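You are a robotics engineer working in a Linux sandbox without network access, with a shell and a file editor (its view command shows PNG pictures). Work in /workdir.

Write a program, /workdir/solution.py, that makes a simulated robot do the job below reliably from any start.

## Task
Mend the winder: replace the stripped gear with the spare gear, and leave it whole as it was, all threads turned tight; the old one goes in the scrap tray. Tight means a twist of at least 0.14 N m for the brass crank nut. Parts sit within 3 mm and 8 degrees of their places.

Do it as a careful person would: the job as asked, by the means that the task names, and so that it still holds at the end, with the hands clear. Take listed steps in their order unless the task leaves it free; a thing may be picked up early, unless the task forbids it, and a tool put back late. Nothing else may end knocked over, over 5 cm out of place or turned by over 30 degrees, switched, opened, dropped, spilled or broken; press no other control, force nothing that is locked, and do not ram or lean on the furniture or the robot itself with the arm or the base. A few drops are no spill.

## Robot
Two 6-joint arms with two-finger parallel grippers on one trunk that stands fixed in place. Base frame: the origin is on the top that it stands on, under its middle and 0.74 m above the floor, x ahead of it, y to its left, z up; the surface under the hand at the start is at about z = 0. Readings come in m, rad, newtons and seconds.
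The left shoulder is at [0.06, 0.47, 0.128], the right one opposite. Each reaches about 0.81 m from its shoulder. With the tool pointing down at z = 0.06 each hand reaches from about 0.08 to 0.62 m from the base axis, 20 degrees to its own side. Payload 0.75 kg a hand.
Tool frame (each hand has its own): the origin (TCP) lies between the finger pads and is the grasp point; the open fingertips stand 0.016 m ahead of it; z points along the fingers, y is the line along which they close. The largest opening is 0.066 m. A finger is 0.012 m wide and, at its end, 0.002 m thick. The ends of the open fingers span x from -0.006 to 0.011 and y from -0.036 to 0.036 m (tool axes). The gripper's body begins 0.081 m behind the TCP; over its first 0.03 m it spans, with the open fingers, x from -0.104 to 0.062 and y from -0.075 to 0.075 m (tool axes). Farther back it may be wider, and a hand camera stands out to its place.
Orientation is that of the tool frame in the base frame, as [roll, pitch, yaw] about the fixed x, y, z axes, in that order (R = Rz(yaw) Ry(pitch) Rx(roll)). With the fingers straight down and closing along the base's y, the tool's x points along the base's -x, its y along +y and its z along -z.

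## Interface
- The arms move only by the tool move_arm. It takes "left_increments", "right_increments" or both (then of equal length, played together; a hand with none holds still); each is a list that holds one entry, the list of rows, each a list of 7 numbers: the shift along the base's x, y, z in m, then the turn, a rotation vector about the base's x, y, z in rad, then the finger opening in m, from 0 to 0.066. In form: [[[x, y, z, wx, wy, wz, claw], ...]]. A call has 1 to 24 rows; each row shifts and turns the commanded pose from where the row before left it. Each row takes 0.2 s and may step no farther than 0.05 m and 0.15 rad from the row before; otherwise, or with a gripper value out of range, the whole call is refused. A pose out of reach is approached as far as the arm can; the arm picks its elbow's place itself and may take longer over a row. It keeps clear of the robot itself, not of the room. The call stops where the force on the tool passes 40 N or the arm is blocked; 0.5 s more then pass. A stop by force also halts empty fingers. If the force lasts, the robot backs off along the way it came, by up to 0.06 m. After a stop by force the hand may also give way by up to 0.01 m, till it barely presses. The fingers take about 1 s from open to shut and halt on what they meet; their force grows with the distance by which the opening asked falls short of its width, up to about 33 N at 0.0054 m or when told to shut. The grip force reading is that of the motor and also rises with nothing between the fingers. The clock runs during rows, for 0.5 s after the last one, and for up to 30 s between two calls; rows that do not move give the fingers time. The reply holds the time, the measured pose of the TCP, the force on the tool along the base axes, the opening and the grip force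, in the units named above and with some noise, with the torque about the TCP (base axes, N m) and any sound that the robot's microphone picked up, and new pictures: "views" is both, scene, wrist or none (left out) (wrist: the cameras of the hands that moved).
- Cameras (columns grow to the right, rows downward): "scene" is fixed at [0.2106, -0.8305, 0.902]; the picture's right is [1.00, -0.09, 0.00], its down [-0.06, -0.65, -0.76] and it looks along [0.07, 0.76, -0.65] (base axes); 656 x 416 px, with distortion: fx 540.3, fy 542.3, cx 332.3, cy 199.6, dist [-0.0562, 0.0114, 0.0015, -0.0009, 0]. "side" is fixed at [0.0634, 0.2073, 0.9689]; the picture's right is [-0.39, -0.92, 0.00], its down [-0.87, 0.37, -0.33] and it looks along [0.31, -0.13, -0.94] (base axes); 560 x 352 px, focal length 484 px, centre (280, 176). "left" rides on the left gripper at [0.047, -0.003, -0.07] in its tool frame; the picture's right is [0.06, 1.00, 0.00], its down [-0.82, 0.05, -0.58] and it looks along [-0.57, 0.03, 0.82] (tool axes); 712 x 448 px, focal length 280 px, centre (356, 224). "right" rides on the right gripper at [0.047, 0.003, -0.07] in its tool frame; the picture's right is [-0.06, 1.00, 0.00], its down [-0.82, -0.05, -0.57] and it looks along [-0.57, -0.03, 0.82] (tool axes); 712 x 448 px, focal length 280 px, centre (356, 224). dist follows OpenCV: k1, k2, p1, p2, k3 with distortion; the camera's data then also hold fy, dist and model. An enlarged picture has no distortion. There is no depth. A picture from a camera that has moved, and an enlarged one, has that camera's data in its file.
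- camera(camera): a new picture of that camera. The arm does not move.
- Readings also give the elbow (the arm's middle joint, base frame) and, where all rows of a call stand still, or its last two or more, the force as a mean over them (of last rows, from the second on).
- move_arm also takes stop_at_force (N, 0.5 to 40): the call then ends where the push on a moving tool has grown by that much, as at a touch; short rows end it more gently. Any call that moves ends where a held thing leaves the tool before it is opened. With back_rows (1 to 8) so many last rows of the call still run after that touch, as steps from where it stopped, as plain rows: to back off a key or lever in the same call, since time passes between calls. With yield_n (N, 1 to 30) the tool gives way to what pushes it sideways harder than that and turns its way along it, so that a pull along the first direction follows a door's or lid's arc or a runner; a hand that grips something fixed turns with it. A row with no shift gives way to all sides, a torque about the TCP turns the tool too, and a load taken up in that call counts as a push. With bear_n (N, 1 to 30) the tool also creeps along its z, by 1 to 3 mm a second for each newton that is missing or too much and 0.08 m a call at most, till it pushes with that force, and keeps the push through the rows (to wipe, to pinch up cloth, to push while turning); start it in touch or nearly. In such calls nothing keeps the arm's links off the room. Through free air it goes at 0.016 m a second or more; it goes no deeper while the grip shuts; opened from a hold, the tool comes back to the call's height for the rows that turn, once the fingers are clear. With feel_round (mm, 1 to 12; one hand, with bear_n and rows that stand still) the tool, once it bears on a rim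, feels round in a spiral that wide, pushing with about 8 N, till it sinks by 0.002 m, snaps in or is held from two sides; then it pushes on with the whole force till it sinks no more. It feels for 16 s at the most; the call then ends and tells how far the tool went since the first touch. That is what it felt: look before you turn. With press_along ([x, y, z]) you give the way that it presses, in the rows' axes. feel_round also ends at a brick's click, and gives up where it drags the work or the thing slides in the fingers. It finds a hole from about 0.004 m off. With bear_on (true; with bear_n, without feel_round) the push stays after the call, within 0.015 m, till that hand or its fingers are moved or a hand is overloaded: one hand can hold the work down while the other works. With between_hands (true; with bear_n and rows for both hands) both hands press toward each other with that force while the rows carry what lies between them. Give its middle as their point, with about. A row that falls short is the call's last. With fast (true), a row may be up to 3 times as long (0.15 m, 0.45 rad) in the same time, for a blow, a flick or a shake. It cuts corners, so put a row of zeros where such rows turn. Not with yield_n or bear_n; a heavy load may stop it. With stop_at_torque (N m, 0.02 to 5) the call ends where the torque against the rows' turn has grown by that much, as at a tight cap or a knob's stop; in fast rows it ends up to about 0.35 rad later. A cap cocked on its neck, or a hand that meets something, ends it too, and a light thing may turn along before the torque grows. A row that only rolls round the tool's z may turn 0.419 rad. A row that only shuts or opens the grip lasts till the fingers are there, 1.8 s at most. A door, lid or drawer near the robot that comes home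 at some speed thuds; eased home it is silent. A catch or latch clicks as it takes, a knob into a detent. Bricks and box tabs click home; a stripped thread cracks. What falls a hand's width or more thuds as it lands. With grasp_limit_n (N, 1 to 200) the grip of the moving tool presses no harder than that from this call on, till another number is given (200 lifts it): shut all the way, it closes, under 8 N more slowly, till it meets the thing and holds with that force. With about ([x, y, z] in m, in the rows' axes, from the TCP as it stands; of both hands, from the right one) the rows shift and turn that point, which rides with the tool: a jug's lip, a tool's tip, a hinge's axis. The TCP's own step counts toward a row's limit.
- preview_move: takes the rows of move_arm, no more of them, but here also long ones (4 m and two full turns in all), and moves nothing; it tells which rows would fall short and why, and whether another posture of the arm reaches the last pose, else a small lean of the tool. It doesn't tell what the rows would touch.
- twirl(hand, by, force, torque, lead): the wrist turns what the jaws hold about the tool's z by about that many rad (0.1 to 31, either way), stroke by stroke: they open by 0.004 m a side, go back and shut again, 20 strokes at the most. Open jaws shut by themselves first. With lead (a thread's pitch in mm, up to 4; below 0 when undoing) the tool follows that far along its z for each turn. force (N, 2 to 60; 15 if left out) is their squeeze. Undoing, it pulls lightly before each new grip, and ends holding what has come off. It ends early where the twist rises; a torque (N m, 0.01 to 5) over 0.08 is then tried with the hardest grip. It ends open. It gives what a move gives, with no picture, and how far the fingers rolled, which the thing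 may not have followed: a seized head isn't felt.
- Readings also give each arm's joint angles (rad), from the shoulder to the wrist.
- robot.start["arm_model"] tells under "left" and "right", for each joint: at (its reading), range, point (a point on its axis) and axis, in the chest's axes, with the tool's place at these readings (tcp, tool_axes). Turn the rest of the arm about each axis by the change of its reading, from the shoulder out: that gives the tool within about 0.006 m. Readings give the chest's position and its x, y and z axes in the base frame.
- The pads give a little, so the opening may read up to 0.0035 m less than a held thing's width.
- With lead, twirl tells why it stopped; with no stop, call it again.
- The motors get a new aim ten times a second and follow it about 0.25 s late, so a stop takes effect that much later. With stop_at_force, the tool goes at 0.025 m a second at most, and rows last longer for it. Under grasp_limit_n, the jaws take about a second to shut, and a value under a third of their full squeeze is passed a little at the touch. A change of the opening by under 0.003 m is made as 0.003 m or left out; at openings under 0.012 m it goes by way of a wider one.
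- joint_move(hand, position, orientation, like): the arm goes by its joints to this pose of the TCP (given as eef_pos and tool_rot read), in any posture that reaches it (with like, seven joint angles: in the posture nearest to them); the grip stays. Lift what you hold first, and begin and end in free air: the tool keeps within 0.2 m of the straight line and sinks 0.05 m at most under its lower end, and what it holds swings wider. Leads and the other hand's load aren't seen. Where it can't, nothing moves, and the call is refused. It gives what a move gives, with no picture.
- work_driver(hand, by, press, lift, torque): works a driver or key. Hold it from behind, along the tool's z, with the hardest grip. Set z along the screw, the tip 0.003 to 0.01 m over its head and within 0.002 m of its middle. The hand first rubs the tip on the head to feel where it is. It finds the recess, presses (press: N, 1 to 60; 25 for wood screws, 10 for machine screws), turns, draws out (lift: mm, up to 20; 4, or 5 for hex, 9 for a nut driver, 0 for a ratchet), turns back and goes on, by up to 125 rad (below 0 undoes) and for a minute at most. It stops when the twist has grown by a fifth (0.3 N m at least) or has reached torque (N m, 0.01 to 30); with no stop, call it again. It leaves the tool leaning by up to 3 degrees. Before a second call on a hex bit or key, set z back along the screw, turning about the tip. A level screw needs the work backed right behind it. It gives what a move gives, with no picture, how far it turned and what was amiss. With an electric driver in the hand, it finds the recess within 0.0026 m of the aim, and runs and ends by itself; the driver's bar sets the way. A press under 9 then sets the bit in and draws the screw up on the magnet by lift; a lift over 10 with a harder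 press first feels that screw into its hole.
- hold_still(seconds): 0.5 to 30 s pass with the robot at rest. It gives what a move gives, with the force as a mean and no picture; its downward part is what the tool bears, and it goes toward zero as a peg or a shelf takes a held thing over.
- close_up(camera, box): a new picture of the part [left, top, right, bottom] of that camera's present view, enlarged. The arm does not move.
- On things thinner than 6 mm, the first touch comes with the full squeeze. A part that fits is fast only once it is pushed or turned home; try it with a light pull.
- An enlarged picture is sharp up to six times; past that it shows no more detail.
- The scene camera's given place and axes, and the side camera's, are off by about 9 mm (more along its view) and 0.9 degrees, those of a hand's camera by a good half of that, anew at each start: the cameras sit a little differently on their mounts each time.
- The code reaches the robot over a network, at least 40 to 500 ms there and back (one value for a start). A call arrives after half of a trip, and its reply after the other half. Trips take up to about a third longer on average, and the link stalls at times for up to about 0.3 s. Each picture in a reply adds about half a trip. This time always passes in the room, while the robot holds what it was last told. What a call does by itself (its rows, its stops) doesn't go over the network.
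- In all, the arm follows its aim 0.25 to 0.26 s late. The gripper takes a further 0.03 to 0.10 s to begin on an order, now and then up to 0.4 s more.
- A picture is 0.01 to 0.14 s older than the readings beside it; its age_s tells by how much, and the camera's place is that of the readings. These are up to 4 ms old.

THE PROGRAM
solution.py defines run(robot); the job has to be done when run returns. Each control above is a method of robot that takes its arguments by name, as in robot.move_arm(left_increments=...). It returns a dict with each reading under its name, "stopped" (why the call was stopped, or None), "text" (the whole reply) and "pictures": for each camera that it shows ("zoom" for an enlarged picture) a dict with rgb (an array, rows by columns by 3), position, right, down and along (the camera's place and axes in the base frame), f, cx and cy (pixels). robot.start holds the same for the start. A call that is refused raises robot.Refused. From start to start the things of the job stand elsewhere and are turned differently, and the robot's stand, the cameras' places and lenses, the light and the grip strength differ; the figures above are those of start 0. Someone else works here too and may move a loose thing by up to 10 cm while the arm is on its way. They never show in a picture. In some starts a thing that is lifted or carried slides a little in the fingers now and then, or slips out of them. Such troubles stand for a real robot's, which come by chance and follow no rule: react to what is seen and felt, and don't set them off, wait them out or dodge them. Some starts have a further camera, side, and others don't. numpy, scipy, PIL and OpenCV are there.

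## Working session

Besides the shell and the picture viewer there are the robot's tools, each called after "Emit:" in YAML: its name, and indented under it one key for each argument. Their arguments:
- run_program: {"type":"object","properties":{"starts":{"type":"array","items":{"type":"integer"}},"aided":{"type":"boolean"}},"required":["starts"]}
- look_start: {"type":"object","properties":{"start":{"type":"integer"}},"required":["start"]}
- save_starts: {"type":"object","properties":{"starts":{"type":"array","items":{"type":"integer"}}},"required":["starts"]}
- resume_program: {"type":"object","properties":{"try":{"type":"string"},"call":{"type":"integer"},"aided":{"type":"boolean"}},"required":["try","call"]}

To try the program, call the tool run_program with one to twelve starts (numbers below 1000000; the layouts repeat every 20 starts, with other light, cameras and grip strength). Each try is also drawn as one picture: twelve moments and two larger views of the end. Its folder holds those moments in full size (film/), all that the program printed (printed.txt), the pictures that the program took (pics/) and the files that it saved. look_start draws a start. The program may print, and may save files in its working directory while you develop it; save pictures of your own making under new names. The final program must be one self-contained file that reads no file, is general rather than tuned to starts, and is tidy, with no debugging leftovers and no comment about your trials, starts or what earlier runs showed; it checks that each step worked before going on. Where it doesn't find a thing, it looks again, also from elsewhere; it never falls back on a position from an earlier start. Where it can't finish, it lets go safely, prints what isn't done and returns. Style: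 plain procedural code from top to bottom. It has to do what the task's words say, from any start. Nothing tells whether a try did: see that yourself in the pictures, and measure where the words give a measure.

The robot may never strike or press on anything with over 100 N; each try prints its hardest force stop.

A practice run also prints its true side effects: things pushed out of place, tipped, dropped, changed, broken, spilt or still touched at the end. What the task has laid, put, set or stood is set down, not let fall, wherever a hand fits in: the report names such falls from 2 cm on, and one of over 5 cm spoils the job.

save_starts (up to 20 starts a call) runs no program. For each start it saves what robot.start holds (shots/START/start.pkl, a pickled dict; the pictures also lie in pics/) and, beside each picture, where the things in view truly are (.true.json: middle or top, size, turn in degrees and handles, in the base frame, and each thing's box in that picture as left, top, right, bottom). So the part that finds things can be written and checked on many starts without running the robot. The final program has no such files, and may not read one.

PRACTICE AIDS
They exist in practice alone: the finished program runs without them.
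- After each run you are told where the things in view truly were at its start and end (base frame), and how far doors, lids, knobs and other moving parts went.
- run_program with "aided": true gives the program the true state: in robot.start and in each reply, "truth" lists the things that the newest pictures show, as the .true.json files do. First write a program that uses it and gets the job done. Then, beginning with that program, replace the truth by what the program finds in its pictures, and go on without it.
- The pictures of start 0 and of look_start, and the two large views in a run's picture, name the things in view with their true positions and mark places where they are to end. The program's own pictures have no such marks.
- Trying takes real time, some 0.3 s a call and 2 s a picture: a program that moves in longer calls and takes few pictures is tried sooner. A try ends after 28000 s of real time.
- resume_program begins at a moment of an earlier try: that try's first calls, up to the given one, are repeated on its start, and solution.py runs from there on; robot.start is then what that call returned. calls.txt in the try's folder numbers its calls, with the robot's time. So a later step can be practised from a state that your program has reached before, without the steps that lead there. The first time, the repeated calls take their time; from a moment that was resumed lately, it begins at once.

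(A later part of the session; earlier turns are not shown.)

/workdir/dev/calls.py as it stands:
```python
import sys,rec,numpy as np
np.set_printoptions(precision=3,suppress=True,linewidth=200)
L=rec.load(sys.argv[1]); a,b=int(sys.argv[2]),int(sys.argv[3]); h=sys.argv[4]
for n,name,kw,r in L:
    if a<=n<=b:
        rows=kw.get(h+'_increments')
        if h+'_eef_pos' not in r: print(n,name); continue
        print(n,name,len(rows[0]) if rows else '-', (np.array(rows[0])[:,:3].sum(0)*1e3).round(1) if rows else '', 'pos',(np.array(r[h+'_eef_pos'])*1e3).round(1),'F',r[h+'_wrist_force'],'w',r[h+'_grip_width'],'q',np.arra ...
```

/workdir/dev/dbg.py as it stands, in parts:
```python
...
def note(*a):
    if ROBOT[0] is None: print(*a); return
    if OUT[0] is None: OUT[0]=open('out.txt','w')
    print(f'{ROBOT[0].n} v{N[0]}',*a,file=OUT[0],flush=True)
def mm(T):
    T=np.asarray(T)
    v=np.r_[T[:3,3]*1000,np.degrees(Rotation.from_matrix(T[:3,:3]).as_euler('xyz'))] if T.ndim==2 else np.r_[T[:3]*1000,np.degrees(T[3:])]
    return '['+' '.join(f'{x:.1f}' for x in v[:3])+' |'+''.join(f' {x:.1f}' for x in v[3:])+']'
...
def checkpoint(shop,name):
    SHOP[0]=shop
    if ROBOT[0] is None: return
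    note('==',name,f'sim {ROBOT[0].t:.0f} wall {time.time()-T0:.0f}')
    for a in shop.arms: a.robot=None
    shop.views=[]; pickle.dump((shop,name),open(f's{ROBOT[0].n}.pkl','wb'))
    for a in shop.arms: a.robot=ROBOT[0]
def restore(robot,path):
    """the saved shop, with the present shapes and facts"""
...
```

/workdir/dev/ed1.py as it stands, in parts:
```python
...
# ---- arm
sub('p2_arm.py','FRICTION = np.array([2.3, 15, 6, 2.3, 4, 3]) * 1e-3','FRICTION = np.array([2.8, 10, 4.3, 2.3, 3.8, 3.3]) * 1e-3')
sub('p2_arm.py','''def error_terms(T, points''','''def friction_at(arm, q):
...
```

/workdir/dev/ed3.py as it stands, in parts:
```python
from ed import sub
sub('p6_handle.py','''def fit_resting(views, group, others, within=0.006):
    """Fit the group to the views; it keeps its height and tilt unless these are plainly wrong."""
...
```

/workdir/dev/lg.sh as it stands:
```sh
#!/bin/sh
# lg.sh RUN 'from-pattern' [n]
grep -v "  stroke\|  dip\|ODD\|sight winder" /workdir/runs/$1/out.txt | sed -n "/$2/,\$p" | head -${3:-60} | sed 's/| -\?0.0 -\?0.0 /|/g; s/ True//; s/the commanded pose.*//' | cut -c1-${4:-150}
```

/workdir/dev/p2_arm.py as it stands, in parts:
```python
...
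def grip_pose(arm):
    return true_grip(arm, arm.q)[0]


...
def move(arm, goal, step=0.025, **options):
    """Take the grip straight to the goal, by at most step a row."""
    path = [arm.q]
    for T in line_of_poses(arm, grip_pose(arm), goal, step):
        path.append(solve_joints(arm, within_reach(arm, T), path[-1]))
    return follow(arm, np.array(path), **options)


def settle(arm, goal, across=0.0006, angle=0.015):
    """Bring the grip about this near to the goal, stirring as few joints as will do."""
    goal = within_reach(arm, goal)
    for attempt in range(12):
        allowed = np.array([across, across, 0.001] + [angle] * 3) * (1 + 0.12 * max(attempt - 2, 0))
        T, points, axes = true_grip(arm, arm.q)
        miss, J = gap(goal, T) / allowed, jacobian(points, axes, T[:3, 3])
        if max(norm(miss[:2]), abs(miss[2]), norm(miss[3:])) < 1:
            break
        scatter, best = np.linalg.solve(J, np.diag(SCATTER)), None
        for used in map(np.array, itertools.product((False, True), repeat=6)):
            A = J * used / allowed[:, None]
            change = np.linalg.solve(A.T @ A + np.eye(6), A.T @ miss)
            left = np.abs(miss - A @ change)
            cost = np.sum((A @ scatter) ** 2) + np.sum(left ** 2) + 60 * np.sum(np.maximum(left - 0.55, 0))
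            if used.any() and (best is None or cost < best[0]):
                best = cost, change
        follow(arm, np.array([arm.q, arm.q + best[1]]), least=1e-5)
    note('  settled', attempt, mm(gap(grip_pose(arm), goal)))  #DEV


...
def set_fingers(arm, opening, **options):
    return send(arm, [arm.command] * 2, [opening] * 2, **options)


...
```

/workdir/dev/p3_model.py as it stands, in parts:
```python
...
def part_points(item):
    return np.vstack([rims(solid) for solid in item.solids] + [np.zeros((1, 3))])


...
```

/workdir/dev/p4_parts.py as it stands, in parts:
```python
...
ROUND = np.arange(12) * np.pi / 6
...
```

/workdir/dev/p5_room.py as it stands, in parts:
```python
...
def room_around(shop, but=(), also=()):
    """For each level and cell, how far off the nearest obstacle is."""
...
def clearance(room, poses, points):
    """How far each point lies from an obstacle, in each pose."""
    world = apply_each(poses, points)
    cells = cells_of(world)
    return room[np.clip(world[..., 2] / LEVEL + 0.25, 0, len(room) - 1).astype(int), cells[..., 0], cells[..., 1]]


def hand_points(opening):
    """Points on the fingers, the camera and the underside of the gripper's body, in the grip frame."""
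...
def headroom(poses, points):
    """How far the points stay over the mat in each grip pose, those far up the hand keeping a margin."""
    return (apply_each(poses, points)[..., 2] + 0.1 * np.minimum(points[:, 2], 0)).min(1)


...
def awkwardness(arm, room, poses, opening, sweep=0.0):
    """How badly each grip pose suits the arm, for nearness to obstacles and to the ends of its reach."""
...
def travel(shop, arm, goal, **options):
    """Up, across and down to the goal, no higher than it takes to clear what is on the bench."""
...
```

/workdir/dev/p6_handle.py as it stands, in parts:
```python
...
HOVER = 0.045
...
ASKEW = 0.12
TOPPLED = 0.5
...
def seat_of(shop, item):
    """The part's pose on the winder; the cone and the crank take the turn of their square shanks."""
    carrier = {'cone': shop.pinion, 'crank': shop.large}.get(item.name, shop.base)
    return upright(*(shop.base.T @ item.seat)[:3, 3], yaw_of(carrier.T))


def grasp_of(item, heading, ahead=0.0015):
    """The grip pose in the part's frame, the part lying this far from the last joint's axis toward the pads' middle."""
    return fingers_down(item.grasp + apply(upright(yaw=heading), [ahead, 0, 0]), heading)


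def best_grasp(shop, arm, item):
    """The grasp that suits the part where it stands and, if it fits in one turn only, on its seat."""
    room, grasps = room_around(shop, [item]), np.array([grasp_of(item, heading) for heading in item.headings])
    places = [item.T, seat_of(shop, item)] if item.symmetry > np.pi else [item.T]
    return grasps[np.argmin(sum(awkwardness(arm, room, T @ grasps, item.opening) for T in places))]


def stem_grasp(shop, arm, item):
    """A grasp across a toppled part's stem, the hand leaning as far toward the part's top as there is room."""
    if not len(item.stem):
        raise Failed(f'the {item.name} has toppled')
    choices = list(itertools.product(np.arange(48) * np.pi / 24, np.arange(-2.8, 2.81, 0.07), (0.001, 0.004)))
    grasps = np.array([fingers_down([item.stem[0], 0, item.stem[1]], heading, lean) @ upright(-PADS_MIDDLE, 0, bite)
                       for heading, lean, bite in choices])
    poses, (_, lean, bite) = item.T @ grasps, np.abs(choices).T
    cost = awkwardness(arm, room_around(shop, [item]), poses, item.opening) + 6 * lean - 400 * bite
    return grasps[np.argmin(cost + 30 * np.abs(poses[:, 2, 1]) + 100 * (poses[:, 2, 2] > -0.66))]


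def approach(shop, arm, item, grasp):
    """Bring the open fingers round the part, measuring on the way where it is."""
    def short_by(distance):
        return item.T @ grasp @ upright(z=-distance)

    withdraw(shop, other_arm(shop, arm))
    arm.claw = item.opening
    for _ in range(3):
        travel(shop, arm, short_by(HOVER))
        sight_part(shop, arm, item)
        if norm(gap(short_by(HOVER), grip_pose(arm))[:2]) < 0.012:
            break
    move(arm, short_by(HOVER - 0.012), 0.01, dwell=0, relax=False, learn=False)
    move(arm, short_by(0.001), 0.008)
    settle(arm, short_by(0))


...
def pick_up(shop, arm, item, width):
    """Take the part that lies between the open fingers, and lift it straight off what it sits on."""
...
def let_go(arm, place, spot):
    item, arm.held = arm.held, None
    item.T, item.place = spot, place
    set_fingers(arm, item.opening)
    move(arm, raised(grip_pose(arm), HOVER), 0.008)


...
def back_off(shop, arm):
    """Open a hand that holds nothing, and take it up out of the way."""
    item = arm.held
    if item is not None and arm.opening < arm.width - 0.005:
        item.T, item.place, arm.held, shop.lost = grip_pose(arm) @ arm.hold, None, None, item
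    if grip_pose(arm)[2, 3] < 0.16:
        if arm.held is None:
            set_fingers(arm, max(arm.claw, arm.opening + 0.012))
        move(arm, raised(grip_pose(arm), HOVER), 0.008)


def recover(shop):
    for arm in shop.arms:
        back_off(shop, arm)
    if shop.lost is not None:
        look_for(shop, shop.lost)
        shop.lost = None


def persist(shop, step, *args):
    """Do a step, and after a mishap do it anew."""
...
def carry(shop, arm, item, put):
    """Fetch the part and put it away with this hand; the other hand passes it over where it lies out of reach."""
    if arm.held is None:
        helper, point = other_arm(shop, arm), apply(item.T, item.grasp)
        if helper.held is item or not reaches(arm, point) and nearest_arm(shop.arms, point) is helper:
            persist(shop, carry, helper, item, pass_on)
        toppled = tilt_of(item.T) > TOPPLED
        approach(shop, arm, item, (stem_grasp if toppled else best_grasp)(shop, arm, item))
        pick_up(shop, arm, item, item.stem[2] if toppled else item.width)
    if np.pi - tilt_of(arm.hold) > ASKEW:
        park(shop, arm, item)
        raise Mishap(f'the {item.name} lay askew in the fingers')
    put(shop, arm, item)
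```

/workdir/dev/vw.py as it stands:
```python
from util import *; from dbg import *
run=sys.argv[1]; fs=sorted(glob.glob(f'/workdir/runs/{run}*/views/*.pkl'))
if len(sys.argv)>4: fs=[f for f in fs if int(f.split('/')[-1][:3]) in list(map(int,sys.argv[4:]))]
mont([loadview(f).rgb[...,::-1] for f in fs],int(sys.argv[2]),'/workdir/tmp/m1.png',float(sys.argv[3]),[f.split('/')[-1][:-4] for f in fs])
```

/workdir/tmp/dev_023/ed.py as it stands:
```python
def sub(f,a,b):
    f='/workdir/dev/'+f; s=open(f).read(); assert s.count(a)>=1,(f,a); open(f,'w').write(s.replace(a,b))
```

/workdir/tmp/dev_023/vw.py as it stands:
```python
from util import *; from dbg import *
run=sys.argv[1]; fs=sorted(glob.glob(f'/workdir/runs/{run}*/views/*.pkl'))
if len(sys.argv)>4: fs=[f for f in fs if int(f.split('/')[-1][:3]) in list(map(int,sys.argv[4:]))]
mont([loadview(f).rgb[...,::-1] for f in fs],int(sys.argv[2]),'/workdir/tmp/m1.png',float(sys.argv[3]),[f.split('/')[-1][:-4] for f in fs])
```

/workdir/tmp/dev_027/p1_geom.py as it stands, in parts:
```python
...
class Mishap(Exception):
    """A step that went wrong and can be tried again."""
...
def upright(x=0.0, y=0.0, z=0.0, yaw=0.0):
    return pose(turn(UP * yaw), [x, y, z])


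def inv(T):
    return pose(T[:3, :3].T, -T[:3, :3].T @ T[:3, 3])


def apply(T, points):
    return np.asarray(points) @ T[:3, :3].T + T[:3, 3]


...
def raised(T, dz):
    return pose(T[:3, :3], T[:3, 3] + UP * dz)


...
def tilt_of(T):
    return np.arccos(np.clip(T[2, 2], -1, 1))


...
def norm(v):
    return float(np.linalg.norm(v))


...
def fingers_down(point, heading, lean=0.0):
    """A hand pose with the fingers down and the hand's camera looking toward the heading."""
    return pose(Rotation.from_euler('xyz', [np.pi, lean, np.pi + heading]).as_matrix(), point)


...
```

Emit:
resume_program:
  try: "027_start8"
  call: 335

```text
start 8: the program crashed; ended at 736 s after 76 calls; force stops 1, the hardest at 40 N; side effects: none; picture: runs/028_start8/film.png
truly, at the start (base frame, m): wool winder base middle [0.229, 0.139, 0.05], turned -114.0 degrees; large black gear middle [0.208, 0.093, 0.042], turned -114.0 degrees; spare gear middle [0.235, -0.072, 0.013], turned -100.0 degrees; red gear cover middle [0.223, 0.126, 0.033], turned -114.0 degrees; white winding cone middle [0.247, 0.179, 0.097], turned -114.0 degrees; red crank middle [0.202, 0.079, 0.071], turned -114.0 degrees; brass crank nut middle [0.208, 0.093, 0.076], turned -114.0 degrees; winder scrap top [0.417, -0.106, 0.004], turned -119.0 degrees; blue tray middle [0.344, 0.404, 0.007], turned -89.0 degrees; yellow t-shirt middle [0.3, -0.43, 0.04], its own corners (two of the hem, then the upper outer ends) [[0.287, -0.46, 0.012], [0.296, -0.402, 0.007], [0.271, -0.344, 0.006], [0.354, -0.48, 0.006]], the middle of its top edge [0.304, -0.387, 0.051], 17% lying open; cream sewing basket middle [0.402, -0.422, 0.028], turned -90.0 degrees; pink t-shirt middle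 [0.503, -0.425, 0.037], its own corners (two of the hem, then the upper outer ends) [[0.459, -0.426, 0.006], [0.504, -0.439, 0.006], [0.553, -0.503, 0.006], [0.495, -0.322, 0.009]], the middle of its top edge [0.553, -0.396, 0.007], 20% lying open; wool winder leaflet middle [0.61, 0.13, 0.133], turned -90.0 degrees
truly, at the end (base frame, m): wool winder base middle [0.227, 0.139, 0.05], turned -115.0 degrees; large black gear middle [0.206, 0.094, 0.042], turned -115.0 degrees; spindle pinion middle [0.246, 0.179, 0.041], turned -115.0 degrees; spare gear middle [0.231, 0.146, 0.024], turned -36.0 degrees; red gear cover middle [0.335, 0.37, 0.022], turned 0.0 degrees; white winding cone middle [0.11, 0.191, 0.045], turned -180.0 degrees; red crank middle [0.435, 0.462, 0.024], turned -60.0 degrees; brass crank nut middle [0.282, 0.472, 0.012], turned 89.0 degrees; stripped gear middle [0.416, -0.105, 0.012], turned 31.0 degrees; winder scrap top [0.417, -0.106, 0.004], turned -119.0 degrees; blue tray middle [0.344, 0.404, 0.007], turned -89.0 degrees; yellow t-shirt middle [0.3, -0.43, 0.04], its own corners (two of the hem, then the upper outer ends) [[0.287, -0.46, 0.012], [0.296, -0.402, 0.007], [0.271, -0.344, 0.006], [0.354, -0.48, 0.006]], the middle of its top edge [0.304, -0.387, 0.051], 17% lying open; cream sewing basket middle [0.402, -0.422, 0.028], turned -90.0 degrees; pink t-shirt middle [0.503, -0.425, 0.037], its own corners (two of the hem, then the upper outer ends) [[0.459, -0.426, 0.006], [0.504, -0.439, 0.006], [0.553, -0.503, 0.006], [0.495, -0.322, 0.009]], the middle of its top edge [0.553, -0.396, 0.007], 20% lying open; red point tile middle [0.01, 0.31, 0.012], turned 131.0 degrees
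the left arm was stopped: stopped in row 4 (left hand): the force on the tool passed its limit at 40 N (the readings are from after the stop); the commanded pose is now the measured one; trying again
Traceback (most recent call last):
  File "solution.py", line 1788, in run
    checkpoint(shop,'topple '+item.name); topple(shop,arm,item,a,b,h); mend(shop,arm,item)
                                          ~~~~~~^^^^^^^^^^^^^^^^^^^^^
  File "solution.py", line 1775, in topple
    approach(shop,arm,item,g); pick_up(shop,arm,item,item.width)
    ~~~~~~~~^^^^^^^^^^^^^^^^^
  File "solution.py", line 1355, in approach
    sight_part(shop, arm, item)
    ~~~~~~~~~~^^^^^^^^^^^^^^^^^
  File "solution.py", line 1311, in sight_part
    sight(shop, arm, [item], views, LOOSE * [1, 1, 1, 0.01, 0.01, 0.01] if on_thread else None)
    ~~~~~^^^^^^^^^^^^^^^^^^^^^^^^^^^^^^^^^^^^^^^^^^^^^^^^^^^^^^^^^^^^^^^^^^^^^^^^^^^^^^^^^^^^^^
  File "solution.py", line 1303, in sight
    raise Mishap(f'the {lead.name} is not where it was')
<run_path>.Mishap: the nut is not where it was
```

```bash
cd /workdir/dev && ./lg.sh 028_start8 '== topple' 150 200 | grep -v "  free\|settled\|lifted\|in fingers"
```

```text
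335 v0 == topple crank sim 579 wall 184
340 v2 sight crank 0.95 [351.4 84.4 0.0 |-59.5] d [-0.0 -0.4 0.0 |0.2]
347 v2 width crank 25.9
349 v4 hold crank [9.4 0.2 7.9 | -179.7 -28.8 179.8]
354 v4 DROP crank [373.8 449.5 74.5 | 0.7 74.7 60.5]
366 v7 look_for crank 0 [373.8 449.5 74.5 | 0.7 74.7 60.5]
366 v7   upright 0.71 [317.5 456.0 2.5 |24.6]
366 v7   place [335. 465.  14.] 0.034
366 v7   place [190. 480.  89.] 0.006
366 v7   place [500. 285.  79.] 0.006
375 v13   poses [(52, '[331.8 463.6 20.6 | -1.3 -2.9 21.0]'), (52, '[331.6 463.8 22.4 | -5.7 1.5 23.3]'), (52, '[332.4 463.4 22.2 | -0.0 1.9 24.8]')]
375 v13   fits [(0.9, '[317.2 456.5 5.1 | 0.4 -0.2 24.0]'), (0.9, '[317.2 456.5 5.1 | 0.4 -0.2 24.0]'), (0.9, '[317.2 456.5 5.1 | 0.4 -0.2 24.0]')]
375 v13 == found crank sim 658 wall 276
379 v15 sight crank 0.94 [317.1 456.5 5.0 |24.0] d [-0.1 0.1 -0.0 |0.1]
383 v15 MISHAP the left arm was stopped: stopped in row 4 (left hand): the force on the tool passed its limit at 40 N (the readings are from after the stop); 
389 v17 sight crank 0.92 [322.0 453.6 5.0 |28.4] d [4.9 -2.9 -0.0 |4.4]
397 v17 width crank 25.9
399 v19 hold crank [1.5 0.0 2.6 | 179.8 -0.0 -179.7]
403 v21   fits [(0.9, '[425.4 475.6 24.9 | -0.1 -0.1 -60.0]')]
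403 v21 check_hold crank 0.89 0.9 False [-0.1 0.1 0.2 | -0.0 -0.3 0.0]
404 v21 set_down crank [425.0 475.0 5.0 |-60.0] 3.1
406 v21  stands -0.1
408 v21 == topple nut sim 730 wall 368
411 v23 sight nut 0.19 False [293.9 472.9 5.0 |-30.0] d [0.0 -1.0 -0.0 |-0.0]
```

```bash
cd /workdir/dev && python3 calls.py 028_start8 376 389 left | cut -c1-190; python3 vw.py 028_start8 2 0.8 14 16 20 22
```

```text
376 move_arm 9 [13.8 59.4 -0.5] pos [318.2 459.3 213.4] F [3.8, -0.5, 0.0] w 0.0399 q [ 0.065 -0.335  1.967 -0.03   1.504  0.499] 
377 move_arm 11 [   3.    -1.1 -145.3] pos [320.9 458.   68.8] F [5.2, -0.7, 1.1] w 0.0399 q [ 0.065 -0.166  2.321 -0.028  0.977  0.496] 
378 move_arm 1 [0. 0. 0.] pos [320.8 457.9  68.7] F [4.3, -0.7, 1.0] w 0.0399 q [ 0.065 -0.166  2.321 -0.028  0.977  0.496] 
379 close_up
380 move_arm 3 [ -3.4   0.8 -17.1] pos [318.5 458.3  56.9] F [1.9, -0.2, 8.0] w 0.0399 q [ 0.066 -0.148  2.349 -0.033  0.932  0.51 ] 
381 move_arm 7 [  2.9  -1.  -26.8] pos [325.7 458.5  33.8] F [3.0, 0.2, 10.8] w 0.0398 q [ 0.065 -0.087  2.382 -0.038  0.806  0.496] 
382 move_arm 4 [-3.5 -0.5 -5. ] pos [326.5 458.2  33.1] F [3.2, -0.4, 18.4] w 0.0397 q [ 0.061 -0.086  2.384 -0.031  0.798  0.49 ] 
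383 move_arm 4 [-4.4  0.3 -6. ] pos [326.6 458.9  33.1] F [-0.4, 0.6, 4.6] w 0.0399 q [ 0.059 -0.086  2.384 -0.035  0.798  0.492] stopped in row 4 (left hand): the force 
384 move_arm 2 [0. 0. 0.] pos [327.2 458.7  33.4] F [1.2, 1.0, 1.3] w 0.0519 q [ 0.061 -0.087  2.384 -0.035  0.796  0.492] 
385 move_arm 9 [ 3.1  0.4 50.4] pos [328.6 458.4  82.2] F [0.8, -1.3, -2.2] w 0.0519 q [ 0.063 -0.202  2.307 -0.031  0.974  0.492] 
386 move_arm 4 [-8.9 -0.8  1.6] pos [320.1 458.4  82.5] F [-3.3, 0.9, -3.0] w 0.0399 q [ 0.065 -0.199  2.3   -0.03   1.028  0.501] 
387 move_arm 4 [ -0.3  -0.2 -12.9] pos [319.4 458.7  69.8] F [-0.7, -0.7, -1.8] w 0.0399 q [ 0.063 -0.176  2.327 -0.03   0.979  0.494] 
388 move_arm 1 [0. 0. 0.] pos [319.4 458.7  69.8] F [0.3, -1.2, -1.7] w 0.0399 q [ 0.063 -0.176  2.327 -0.03   0.979  0.494] 
389 close_up
```

View /workdir/tmp/m1.png

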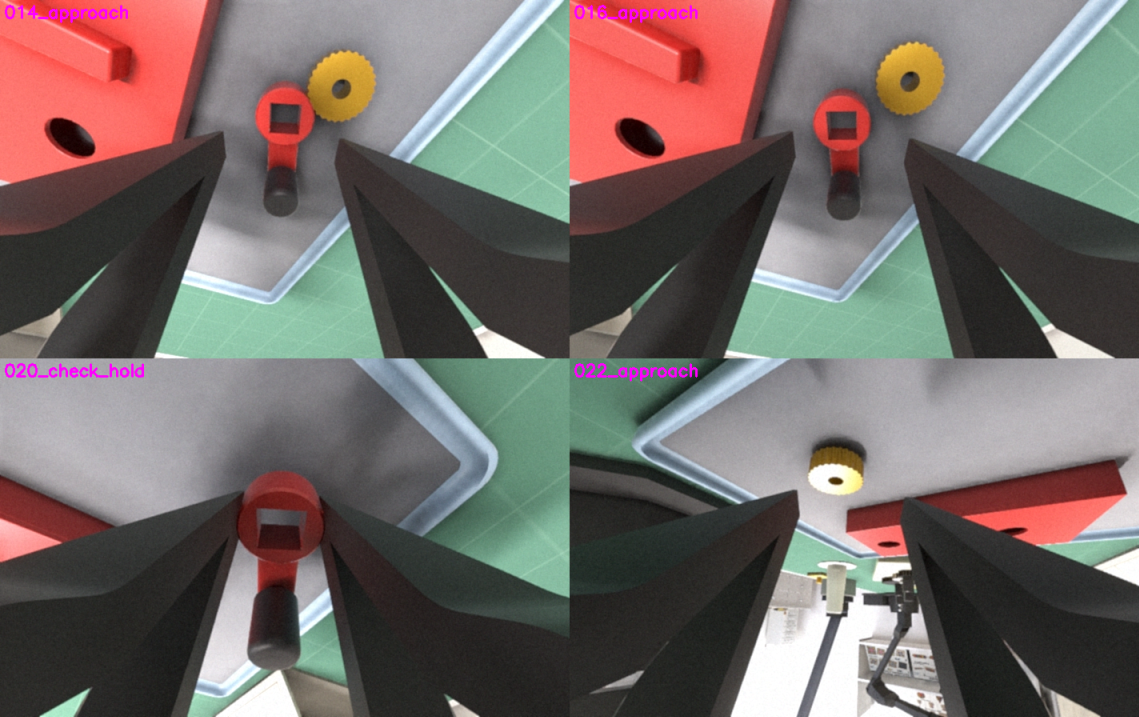

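```bash
cd /workdir/dev && python3 - <<'E'
from ed import sub
sub('p2_arm.py',"""        if max(norm(miss[:2]), abs(miss[2]), norm(miss[3:])) < 1:
            break
""","""        if max(norm(miss[:2]), abs(miss[2]), norm(miss[3:])) < 1:
            break
        if attempt and T[2, 3] > goal[2, 3] + 0.005:
            raise Mishap(f'something is in the way of the {arm.name} hand')
""")
s=open('p6_handle.py').read()
def cut(s,a,b,new):
    i=s.index(a); j=s.index(b,i); return s[:i]+new+s[j:]
i=s.index('def best_grasp'); j=s.index('def stem_grasp'); k=s.index('def approach')
s=s[:i]+s[j:k]+'''def best_grasp(shop, arm, item):
    """The grasp that suits the part where it is and, if it fits in one turn only, on its seat; and its width there."""
    room, grasps = room_around(shop, [item]), np.array([grasp_of(item, heading) for heading in item.headings])
    places = [item.T, seat_of(shop, item)] if item.symmetry > np.pi else [item.T]
    best = grasps[np.argmin(sum(awkwardness(arm, room, T @ grasps, item.opening) for T in places))]
    crowded = item.place == 'bench' and clearance(room, item.T[None] @ best, hand_points(item.opening)).min() < 0.003
    if tilt_of(item.T) > TOPPLED or crowded and item is shop.crank:
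        return stem_grasp(shop, arm, item), item.stem[2]
    return best, item.width


'''+s[k:]
s=s.replace("""        toppled = tilt_of(item.T) > TOPPLED
        approach(shop, arm, item, (stem_grasp if toppled else best_grasp)(shop, arm, item))
        pick_up(shop, arm, item, item.stem[2] if toppled else item.width)
    if np.pi - tilt_of(arm.hold) > ASKEW:
""","""        grasp, width = best_grasp(shop, arm, item)
        note('grasp', item.name, mm(grasp), mm(item.T @ grasp))  #DEV
        approach(shop, arm, item, grasp)
        pick_up(shop, arm, item, width)
    if tilt_of(arm.hold) < np.pi - ASKEW or norm(apply(arm.hold, item.grasp)) > 0.02:
""")
s=s.replace("""        if arm.held is None:
            set_fingers(arm, max(arm.claw, arm.opening + 0.012))
        move(arm, raised(grip_pose(arm), HOVER), 0.008)
""","""        if arm.held is None and arm.claw < arm.opening + 0.002:
            set_fingers(arm, max(arm.claw, arm.opening + 0.012 * (arm.claw == 0)))
        move(arm, raised(grip_pose(arm), HOVER), 0.008)
""") if False else s
s=s.replace("""        if arm.held is None:
            set_fingers(arm, max(arm.claw, arm.opening + 0.012))
""","""        if arm.held is None and arm.claw == 0:
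            set_fingers(arm, arm.opening + 0.012)
""")
open('p6_handle.py','w').write(s)
E
cat > xlib.py <<'E'

def topple(shop, arm, item, lean, more, height, xy, headings=None):
    """dev: take the upright part by its stem with a lean, turn it and let go"""
    hs=ROUND if headings is None else headings
    c=np.array([item.stem[0],0,item.stem[1]+0.002])
    gs=np.array([fingers_down(c,h,lean)@upright(-0.003,0,0.002) for h in hs])
    g=gs[np.argmin(awkwardness(arm,room_around(shop,[item]),item.T@gs,item.opening))]
    approach(shop,arm,item,g); pick_up(shop,arm,item,item.stem[2])
    lie=fingers_down(np.zeros(3),0.0,more)@arm.hold; lie[2,3]-=apply(lie,part_points(item))[:,2].min()
    lie=raised(lie,max(height,0.004-headroom((lie@inv(arm.hold))[None],hand_points(0.04))[0]))
    Ts=np.array([upright(*xy,0,y)@lie for y in ROUND]); T=Ts[np.argmin(awkwardness(arm,room_around(shop),Ts@inv(arm.hold),0.04))]
    travel(shop,arm,T@inv(arm.hold)); note('DROP',item.name,mm(T))
    let_go(arm,'bench',T); shop.lost=item

def mend(shop, arm, item):
    try:
        recover(shop); checkpoint(shop,'found '+item.name); persist(shop,carry,arm,item,park)
    except Failed as e: note('FAILED',e); item.place=None; shop.lost=None
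E
cat xlib.py > x3.py; cat >> x3.py <<'E'
def run(robot):
    robot=rec.Rec(robot,335); shop,_=restore(robot,'/workdir/runs/027_start8/s335.pkl'); arm=shop.arms[0]
    for item,*a in ((shop.crank,0.7,-0.7,0.002,(0.37,0.12),[np.pi/2,-np.pi/2]),(shop.nut,-0.65,1.4,0.002,(0.37,0.16)),(shop.cone,-0.75,0.85,0.002,(0.37,0.14))):
        checkpoint(shop,'topple '+item.name); persist(shop,topple,arm,item,*a); mend(shop,arm,item)
    checkpoint(shop,'end')
E
python3 build.py dev x3.py
```

```text
1797 lines
```

Emit:
resume_program:
  try: "027_start8"
  call: 335

```text
start 8: the program ran to its end; ended at 1107 s after 242 calls; force stops 0; side effects: none; picture: runs/029_start8/film.png
truly, at the start (base frame, m): wool winder base middle [0.229, 0.139, 0.05], turned -114.0 degrees; large black gear middle [0.208, 0.093, 0.042], turned -114.0 degrees; spare gear middle [0.235, -0.072, 0.013], turned -100.0 degrees; red gear cover middle [0.223, 0.126, 0.033], turned -114.0 degrees; white winding cone middle [0.247, 0.179, 0.097], turned -114.0 degrees; red crank middle [0.202, 0.079, 0.071], turned -114.0 degrees; brass crank nut middle [0.208, 0.093, 0.076], turned -114.0 degrees; winder scrap top [0.417, -0.106, 0.004], turned -119.0 degrees; blue tray middle [0.344, 0.404, 0.007], turned -89.0 degrees; yellow t-shirt middle [0.3, -0.43, 0.04], its own corners (two of the hem, then the upper outer ends) [[0.287, -0.46, 0.012], [0.296, -0.402, 0.007], [0.271, -0.344, 0.006], [0.354, -0.48, 0.006]], the middle of its top edge [0.304, -0.387, 0.051], 17% lying open; cream sewing basket middle [0.402, -0.422, 0.028], turned -90.0 degrees; pink t-shirt middle [0.503, -0.425, 0.037], its own corners (two of the hem, then the upper outer ends) [[0.459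, -0.426, 0.006], [0.504, -0.439, 0.006], [0.553, -0.503, 0.006], [0.495, -0.322, 0.009]], the middle of its top edge [0.553, -0.396, 0.007], 20% lying open; wool winder leaflet middle [0.61, 0.13, 0.133], turned -90.0 degrees
truly, at the end (base frame, m): wool winder base middle [0.227, 0.139, 0.05], turned -115.0 degrees; large black gear middle [0.206, 0.094, 0.042], turned -115.0 degrees; spindle pinion middle [0.246, 0.179, 0.041], turned -115.0 degrees; spare gear middle [0.231, 0.146, 0.024], turned -36.0 degrees; red gear cover middle [0.336, 0.37, 0.022], turned 0.0 degrees; white winding cone middle [0.109, 0.188, 0.045], turned -21.0 degrees; red crank middle [0.434, 0.462, 0.024], turned -61.0 degrees; brass crank nut middle [0.29, 0.462, 0.012], turned 154.0 degrees; stripped gear middle [0.416, -0.105, 0.012], turned 31.0 degrees; winder scrap top [0.417, -0.106, 0.004], turned -119.0 degrees; yellow corner tile middle [0.01, 0.11, 0.012], turned -91.0 degrees; red point tile middle [0.01, 0.31, 0.012], turned 131.0 degrees; yellow t-shirt middle [0.3, -0.43, 0.04], its own corners (two of the hem, then the upper outer ends) [[0.287, -0.46, 0.012], [0.296, -0.402, 0.007], [0.271, -0.344, 0.006], [0.354, -0.48, 0.006]], the middle of its top edge [0.304, -0.387, 0.051], 17% lying open; cream sewing basket middle [0.402, -0.422, 0.028], turned -90.0 degrees; yellow spares tray middle [0.235, -0.072, 0.007], turned -100.0 degrees; pink t-shirt middle [0.503, -0.425, 0.037], its own corners (two of the hem, then the upper outer ends) [[0.459, -0.426, 0.006], [0.504, -0.439, 0.006], [0.553, -0.503, 0.006], [0.495, -0.322, 0.009]], the middle of its top edge [0.553, -0.396, 0.007], 20% lying open
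the crank lay askew in the fingers; trying again
the cone lay askew in the fingers; trying again
```

```bash
cd /workdir/dev && ./lg.sh 029_start8 '== topple' 220 150 | grep -v "  free\|settled\|lifted\|in fingers\|  poses\|  place\| width"
```

```text
335 v0 == topple crank sim 579 wall 1
339 v2 sight crank 0.93 [351.6 84.5 0.0 |-59.3] d [0.2 -0.3 0.0 |0.4]
345 v4 hold crank [21.1 35.4 20.7 | 139.7 0.0 -90.1]
349 v4 DROP crank [415.4 127.8 15.6 | -80.4 0.1 150.1]
359 v7 look_for crank 0 [415.4 127.8 15.6 | -80.4 0.1 150.1]
359 v7   upright 0.3 [254.1 181.6 2.5 |-168.5]
368 v13   fits [(0.83, '[411.4 120.5 13.5 | -90.3 7.7 145.0]'), (0.83, '[411.4 120.5 13.5 | -90.4 7.7 145.0]'), (0.83, '[411.4 120.5 13.5 | -90.4 7.7 
368 v13 == found crank sim 648 wall 95
368 v13 grasp crank [35.1 1.0 22.1 | 180.0 -48.1 82.5] [370.4 122.3 7.7 | -179.7 42.3 -124.8]
372 v15 sight crank 0.7 [411.4 120.1 14.0 | -89.6 7.6 144.9] d [0.0 -0.4 0.5 | -0.7 0.5 -0.1]
379 v17 hold crank [-21.1 -34.7 11.0 | 131.7 -6.6 84.6]
385 v19   fits [(0.91, '[424.7 461.4 25.9 | -0.6 -0.4 179.4]')]
385 v19 check_hold crank 0.89 0.91 [0.2 -0.0 0.3 | -0.5 -0.3 0.2]
386 v19 set_down crank [425.0 460.0 5.0 |180.0] 4.7
391 v19  stands -0.4
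393 v19 MISHAP the crank lay askew in the fingers
394 v19 grasp crank [-1.5 0.0 3.2 | 180.0 0.0 -0.0] [427.1 459.0 8.2 | -180.0 0.0 -179.6]
398 v21 sight crank 0.92 [426.2 458.9 5.0 |-179.3] d [0.6 -0.1 -0.0 |0.3]
404 v23 hold crank [2.9 0.2 3.0 | 179.8 -0.1 0.6]
410 v25   fits [(0.87, '[423.6 475.9 23.7 | 0.1 0.5 -60.4]')]
410 v25 check_hold crank 0.81 0.87 [-0.4 0.0 0.5 | 0.0 -0.5 0.4]
411 v25 set_down crank [425.0 475.0 5.0 |-60.0] 2.9
413 v25  stands 0.1
415 v25 == topple nut sim 752 wall 238
419 v27 sight nut 0.97 [294.5 472.7 5.0 |-30.0] d [0.6 -1.2 0.0 |0.0]
426 v29 hold nut [-3.8 0.0 7.0 | -142.6 0.2 -89.9]
431 v29 DROP nut [370.0 152.5 60.9 | 117.6 0.1 179.8]
441 v32 look_for nut 0 [370.0 152.5 60.9 | 117.6 0.1 179.8]
441 v32   upright 0.54 [368.5 194.4 2.5 |-0.0]
450 v38   fits [(0.94, '[369.9 193.7 -4.3 | 0.2 0.4 0.0]'), (0.45, '[374.3 183.7 13.2 | 108.7 14.9 -152.1]'), (0.38, '[368.3 184.6 19.6 | -114.4 17.9 
450 v38 == found nut sim 824 wall 353
450 v38 grasp nut [-1.5 0.0 4.0 | 180.0 0.0 -0.0] [368.5 193.6 -0.4 | -179.9 0.4 0.0]
455 v40 sight nut 0.81 [369.5 193.7 -4.3 | 0.1 -0.2 -0.0] d [-0.4 0.1 0.1 | -0.1 -0.5 -0.1]
464 v42 hold nut [1.7 0.1 5.1 | -179.4 0.5 0.5]
470 v44   fits [(0.72, '[287.9 462.3 25.4 | 0.0 -1.8 90.2]')]
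470 v44 check_hold nut 0.71 0.72 False [0.6 -0.1 -0.6 | 0.0 1.9 -0.0]
471 v44 set_down nut [290.0 460.0 5.0 |90.0] 2.3
474 v44  stands -5.0
476 v44 == topple cone sim 879 wall 442
481 v46 sight cone 0.82 [110.3 191.0 -0.0 |-180.0] d [0.4 -0.4 -0.0 |-0.0]
490 v48 hold cone [-40.8 0.6 45.5 | -137.7 -0.4 -90.2]
495 v48 DROP cone [400.1 193.2 39.7 | 91.0 0.1 -29.5]
506 v51 look_for cone 0 [400.1 193.2 39.7 | 91.0 0.1 -29.5]
506 v51   upright 0.09 [241.6 133.5 2.5 |0.0]
515 v57   fits [(0.95, '[402.6 199.3 37.7 | -107.6 -26.6 158.5]'), (0.95, '[402.6 199.3 37.7 | -161.8 73.5 79.3]'), (0.95, '[402.6 199.3 37.7 | 118.6 
515 v57 == found cone sim 960 wall 577
515 v57 grasp cone [-1.0 1.7 57.4 | 180.0 -60.2 120.0] [375.6 151.6 20.3 | -176.9 45.4 -118.0]
519 v59 sight cone 0.65 [402.8 199.7 37.4 | -106.5 -26.8 157.7] d [0.2 0.4 -0.3 | -0.8 0.5 -0.3]
527 v61 hold cone [-51.2 0.4 27.0 | 123.8 26.0 106.2]
532 v63   fits [(0.69, '[356.1 52.0 24.2 | -9.4 -5.0 119.7]'), (0.69, '[356.1 52.0 24.2 | -9.4 -5.0 119.7]'), (0.68, '[356.1 52.0 24.3 | -9.4 -5.0 119
532 v63 check_hold cone 0.6 0.69 [-0.4 -0.4 0.5 | 0.1 -1.3 0.4]
533 v63 set_down cone [355.0 49.5 5.2 | -7.2 -4.4 119.9] 2.0
535 v63  stands -4.8
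537 v63 MISHAP the cone lay askew in the fingers
546 v66 look_for cone 0 [355.4 50.0 5.2 |119.7]
546 v66   upright 0.82 [351.8 42.8 2.5 |-0.0]
555 v72   fits [(0.94, '[351.7 42.7 0.3 | 0.1 -0.1 168.0]'), (0.94, '[351.7 42.7 0.3 | -0.1 0.0 -36.8]'), (0.94, '[351.7 42.7 0.3 | 0.1 -0.1 176.8]')]
555 v72 grasp cone [-0.7 1.3 63.0 | 180.0 0.0 -60.0] [352.2 41.2 63.0 | -180.0 0.0 108.0]
559 v74 sight cone 0.84 [351.7 42.7 0.0 |168.0] d [0.0 0.1 -0.0 |0.0]
566 v76 hold cone [0.9 0.0 63.5 | 179.9 0.1 -60.1]
572 v78   fits [(0.78, '[109.6 192.0 20.3 | -0.1 0.1 179.7]')]
572 v78 check_hold cone 0.75 0.78 [0.2 0.0 -0.6 | 0.0 0.1 0.0]
573 v78 set_down cone [110.0 190.0 0.0 |180.0] 3.3
575 v78  stands 0.1
577 v78 == end sim 1107 wall 802
```

```bash
cd /workdir/dev; python3 vw.py 029_start8 3 0.52 27 34 36 38 40 42
```

```text
(no output)
```

View /workdir/tmp/m1.png

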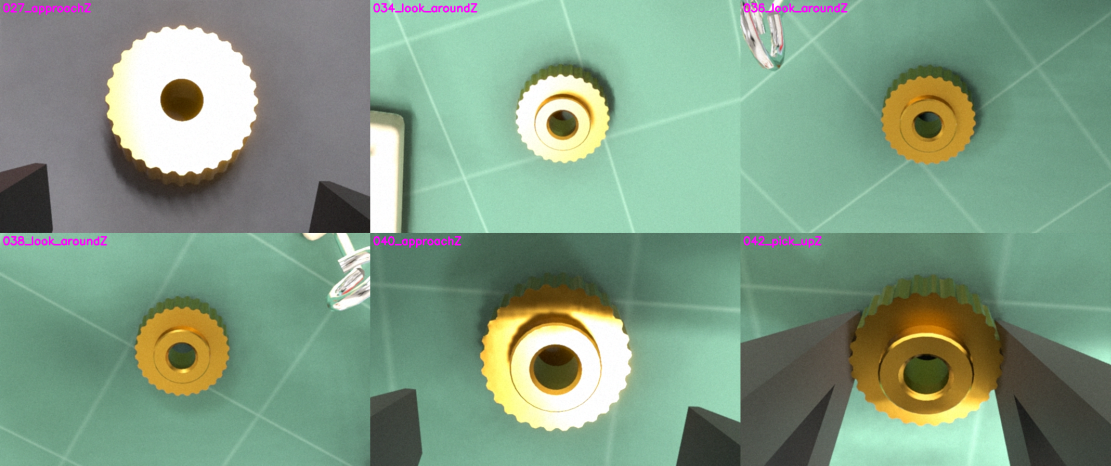

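```bash
cd /workdir; ls dev; wc -l dev/p*.py
```

```text
W18.pkl
__pycache__
an1.py
an10.py
an11.py
an12.py
an13.py
an14.py
an15.py
an16.py
an17.py
an18.py
an19.py
an2.py
an20.py
an21.py
an22.py
an23.py
an3.py
an4.py
an5.py
an6.py
an7.py
an8.py
an9.py
build.py
c1.py
c2.py
calls.py
dbg.py
e1.py
e2.py
ed.py
ed1.py
ed2.py
ed3.py
f1.py
f2.py
f3.py
g1.py
g2.py
g3.py
g4.py
g5.py
g6.py
grid.py
kin.py
lg.sh
lint.py
ov.py
p1_geom.py
p2_arm.py
p3_model.py
p3_old.py
p4_parts.py
p5_room.py
p6_handle.py
p7_job.py
rec.py
shapes0.py
shapes1.py
util.py
vw.py
x1.py
x2.py
x3.py
xlib.py
xp.py
  326 dev/p1_geom.py
  310 dev/p2_arm.py
  313 dev/p3_model.py
  138 dev/p3_old.py
   59 dev/p4_parts.py
  164 dev/p5_room.py
  416 dev/p6_handle.py
  190 dev/p7_job.py
 1916 total
```

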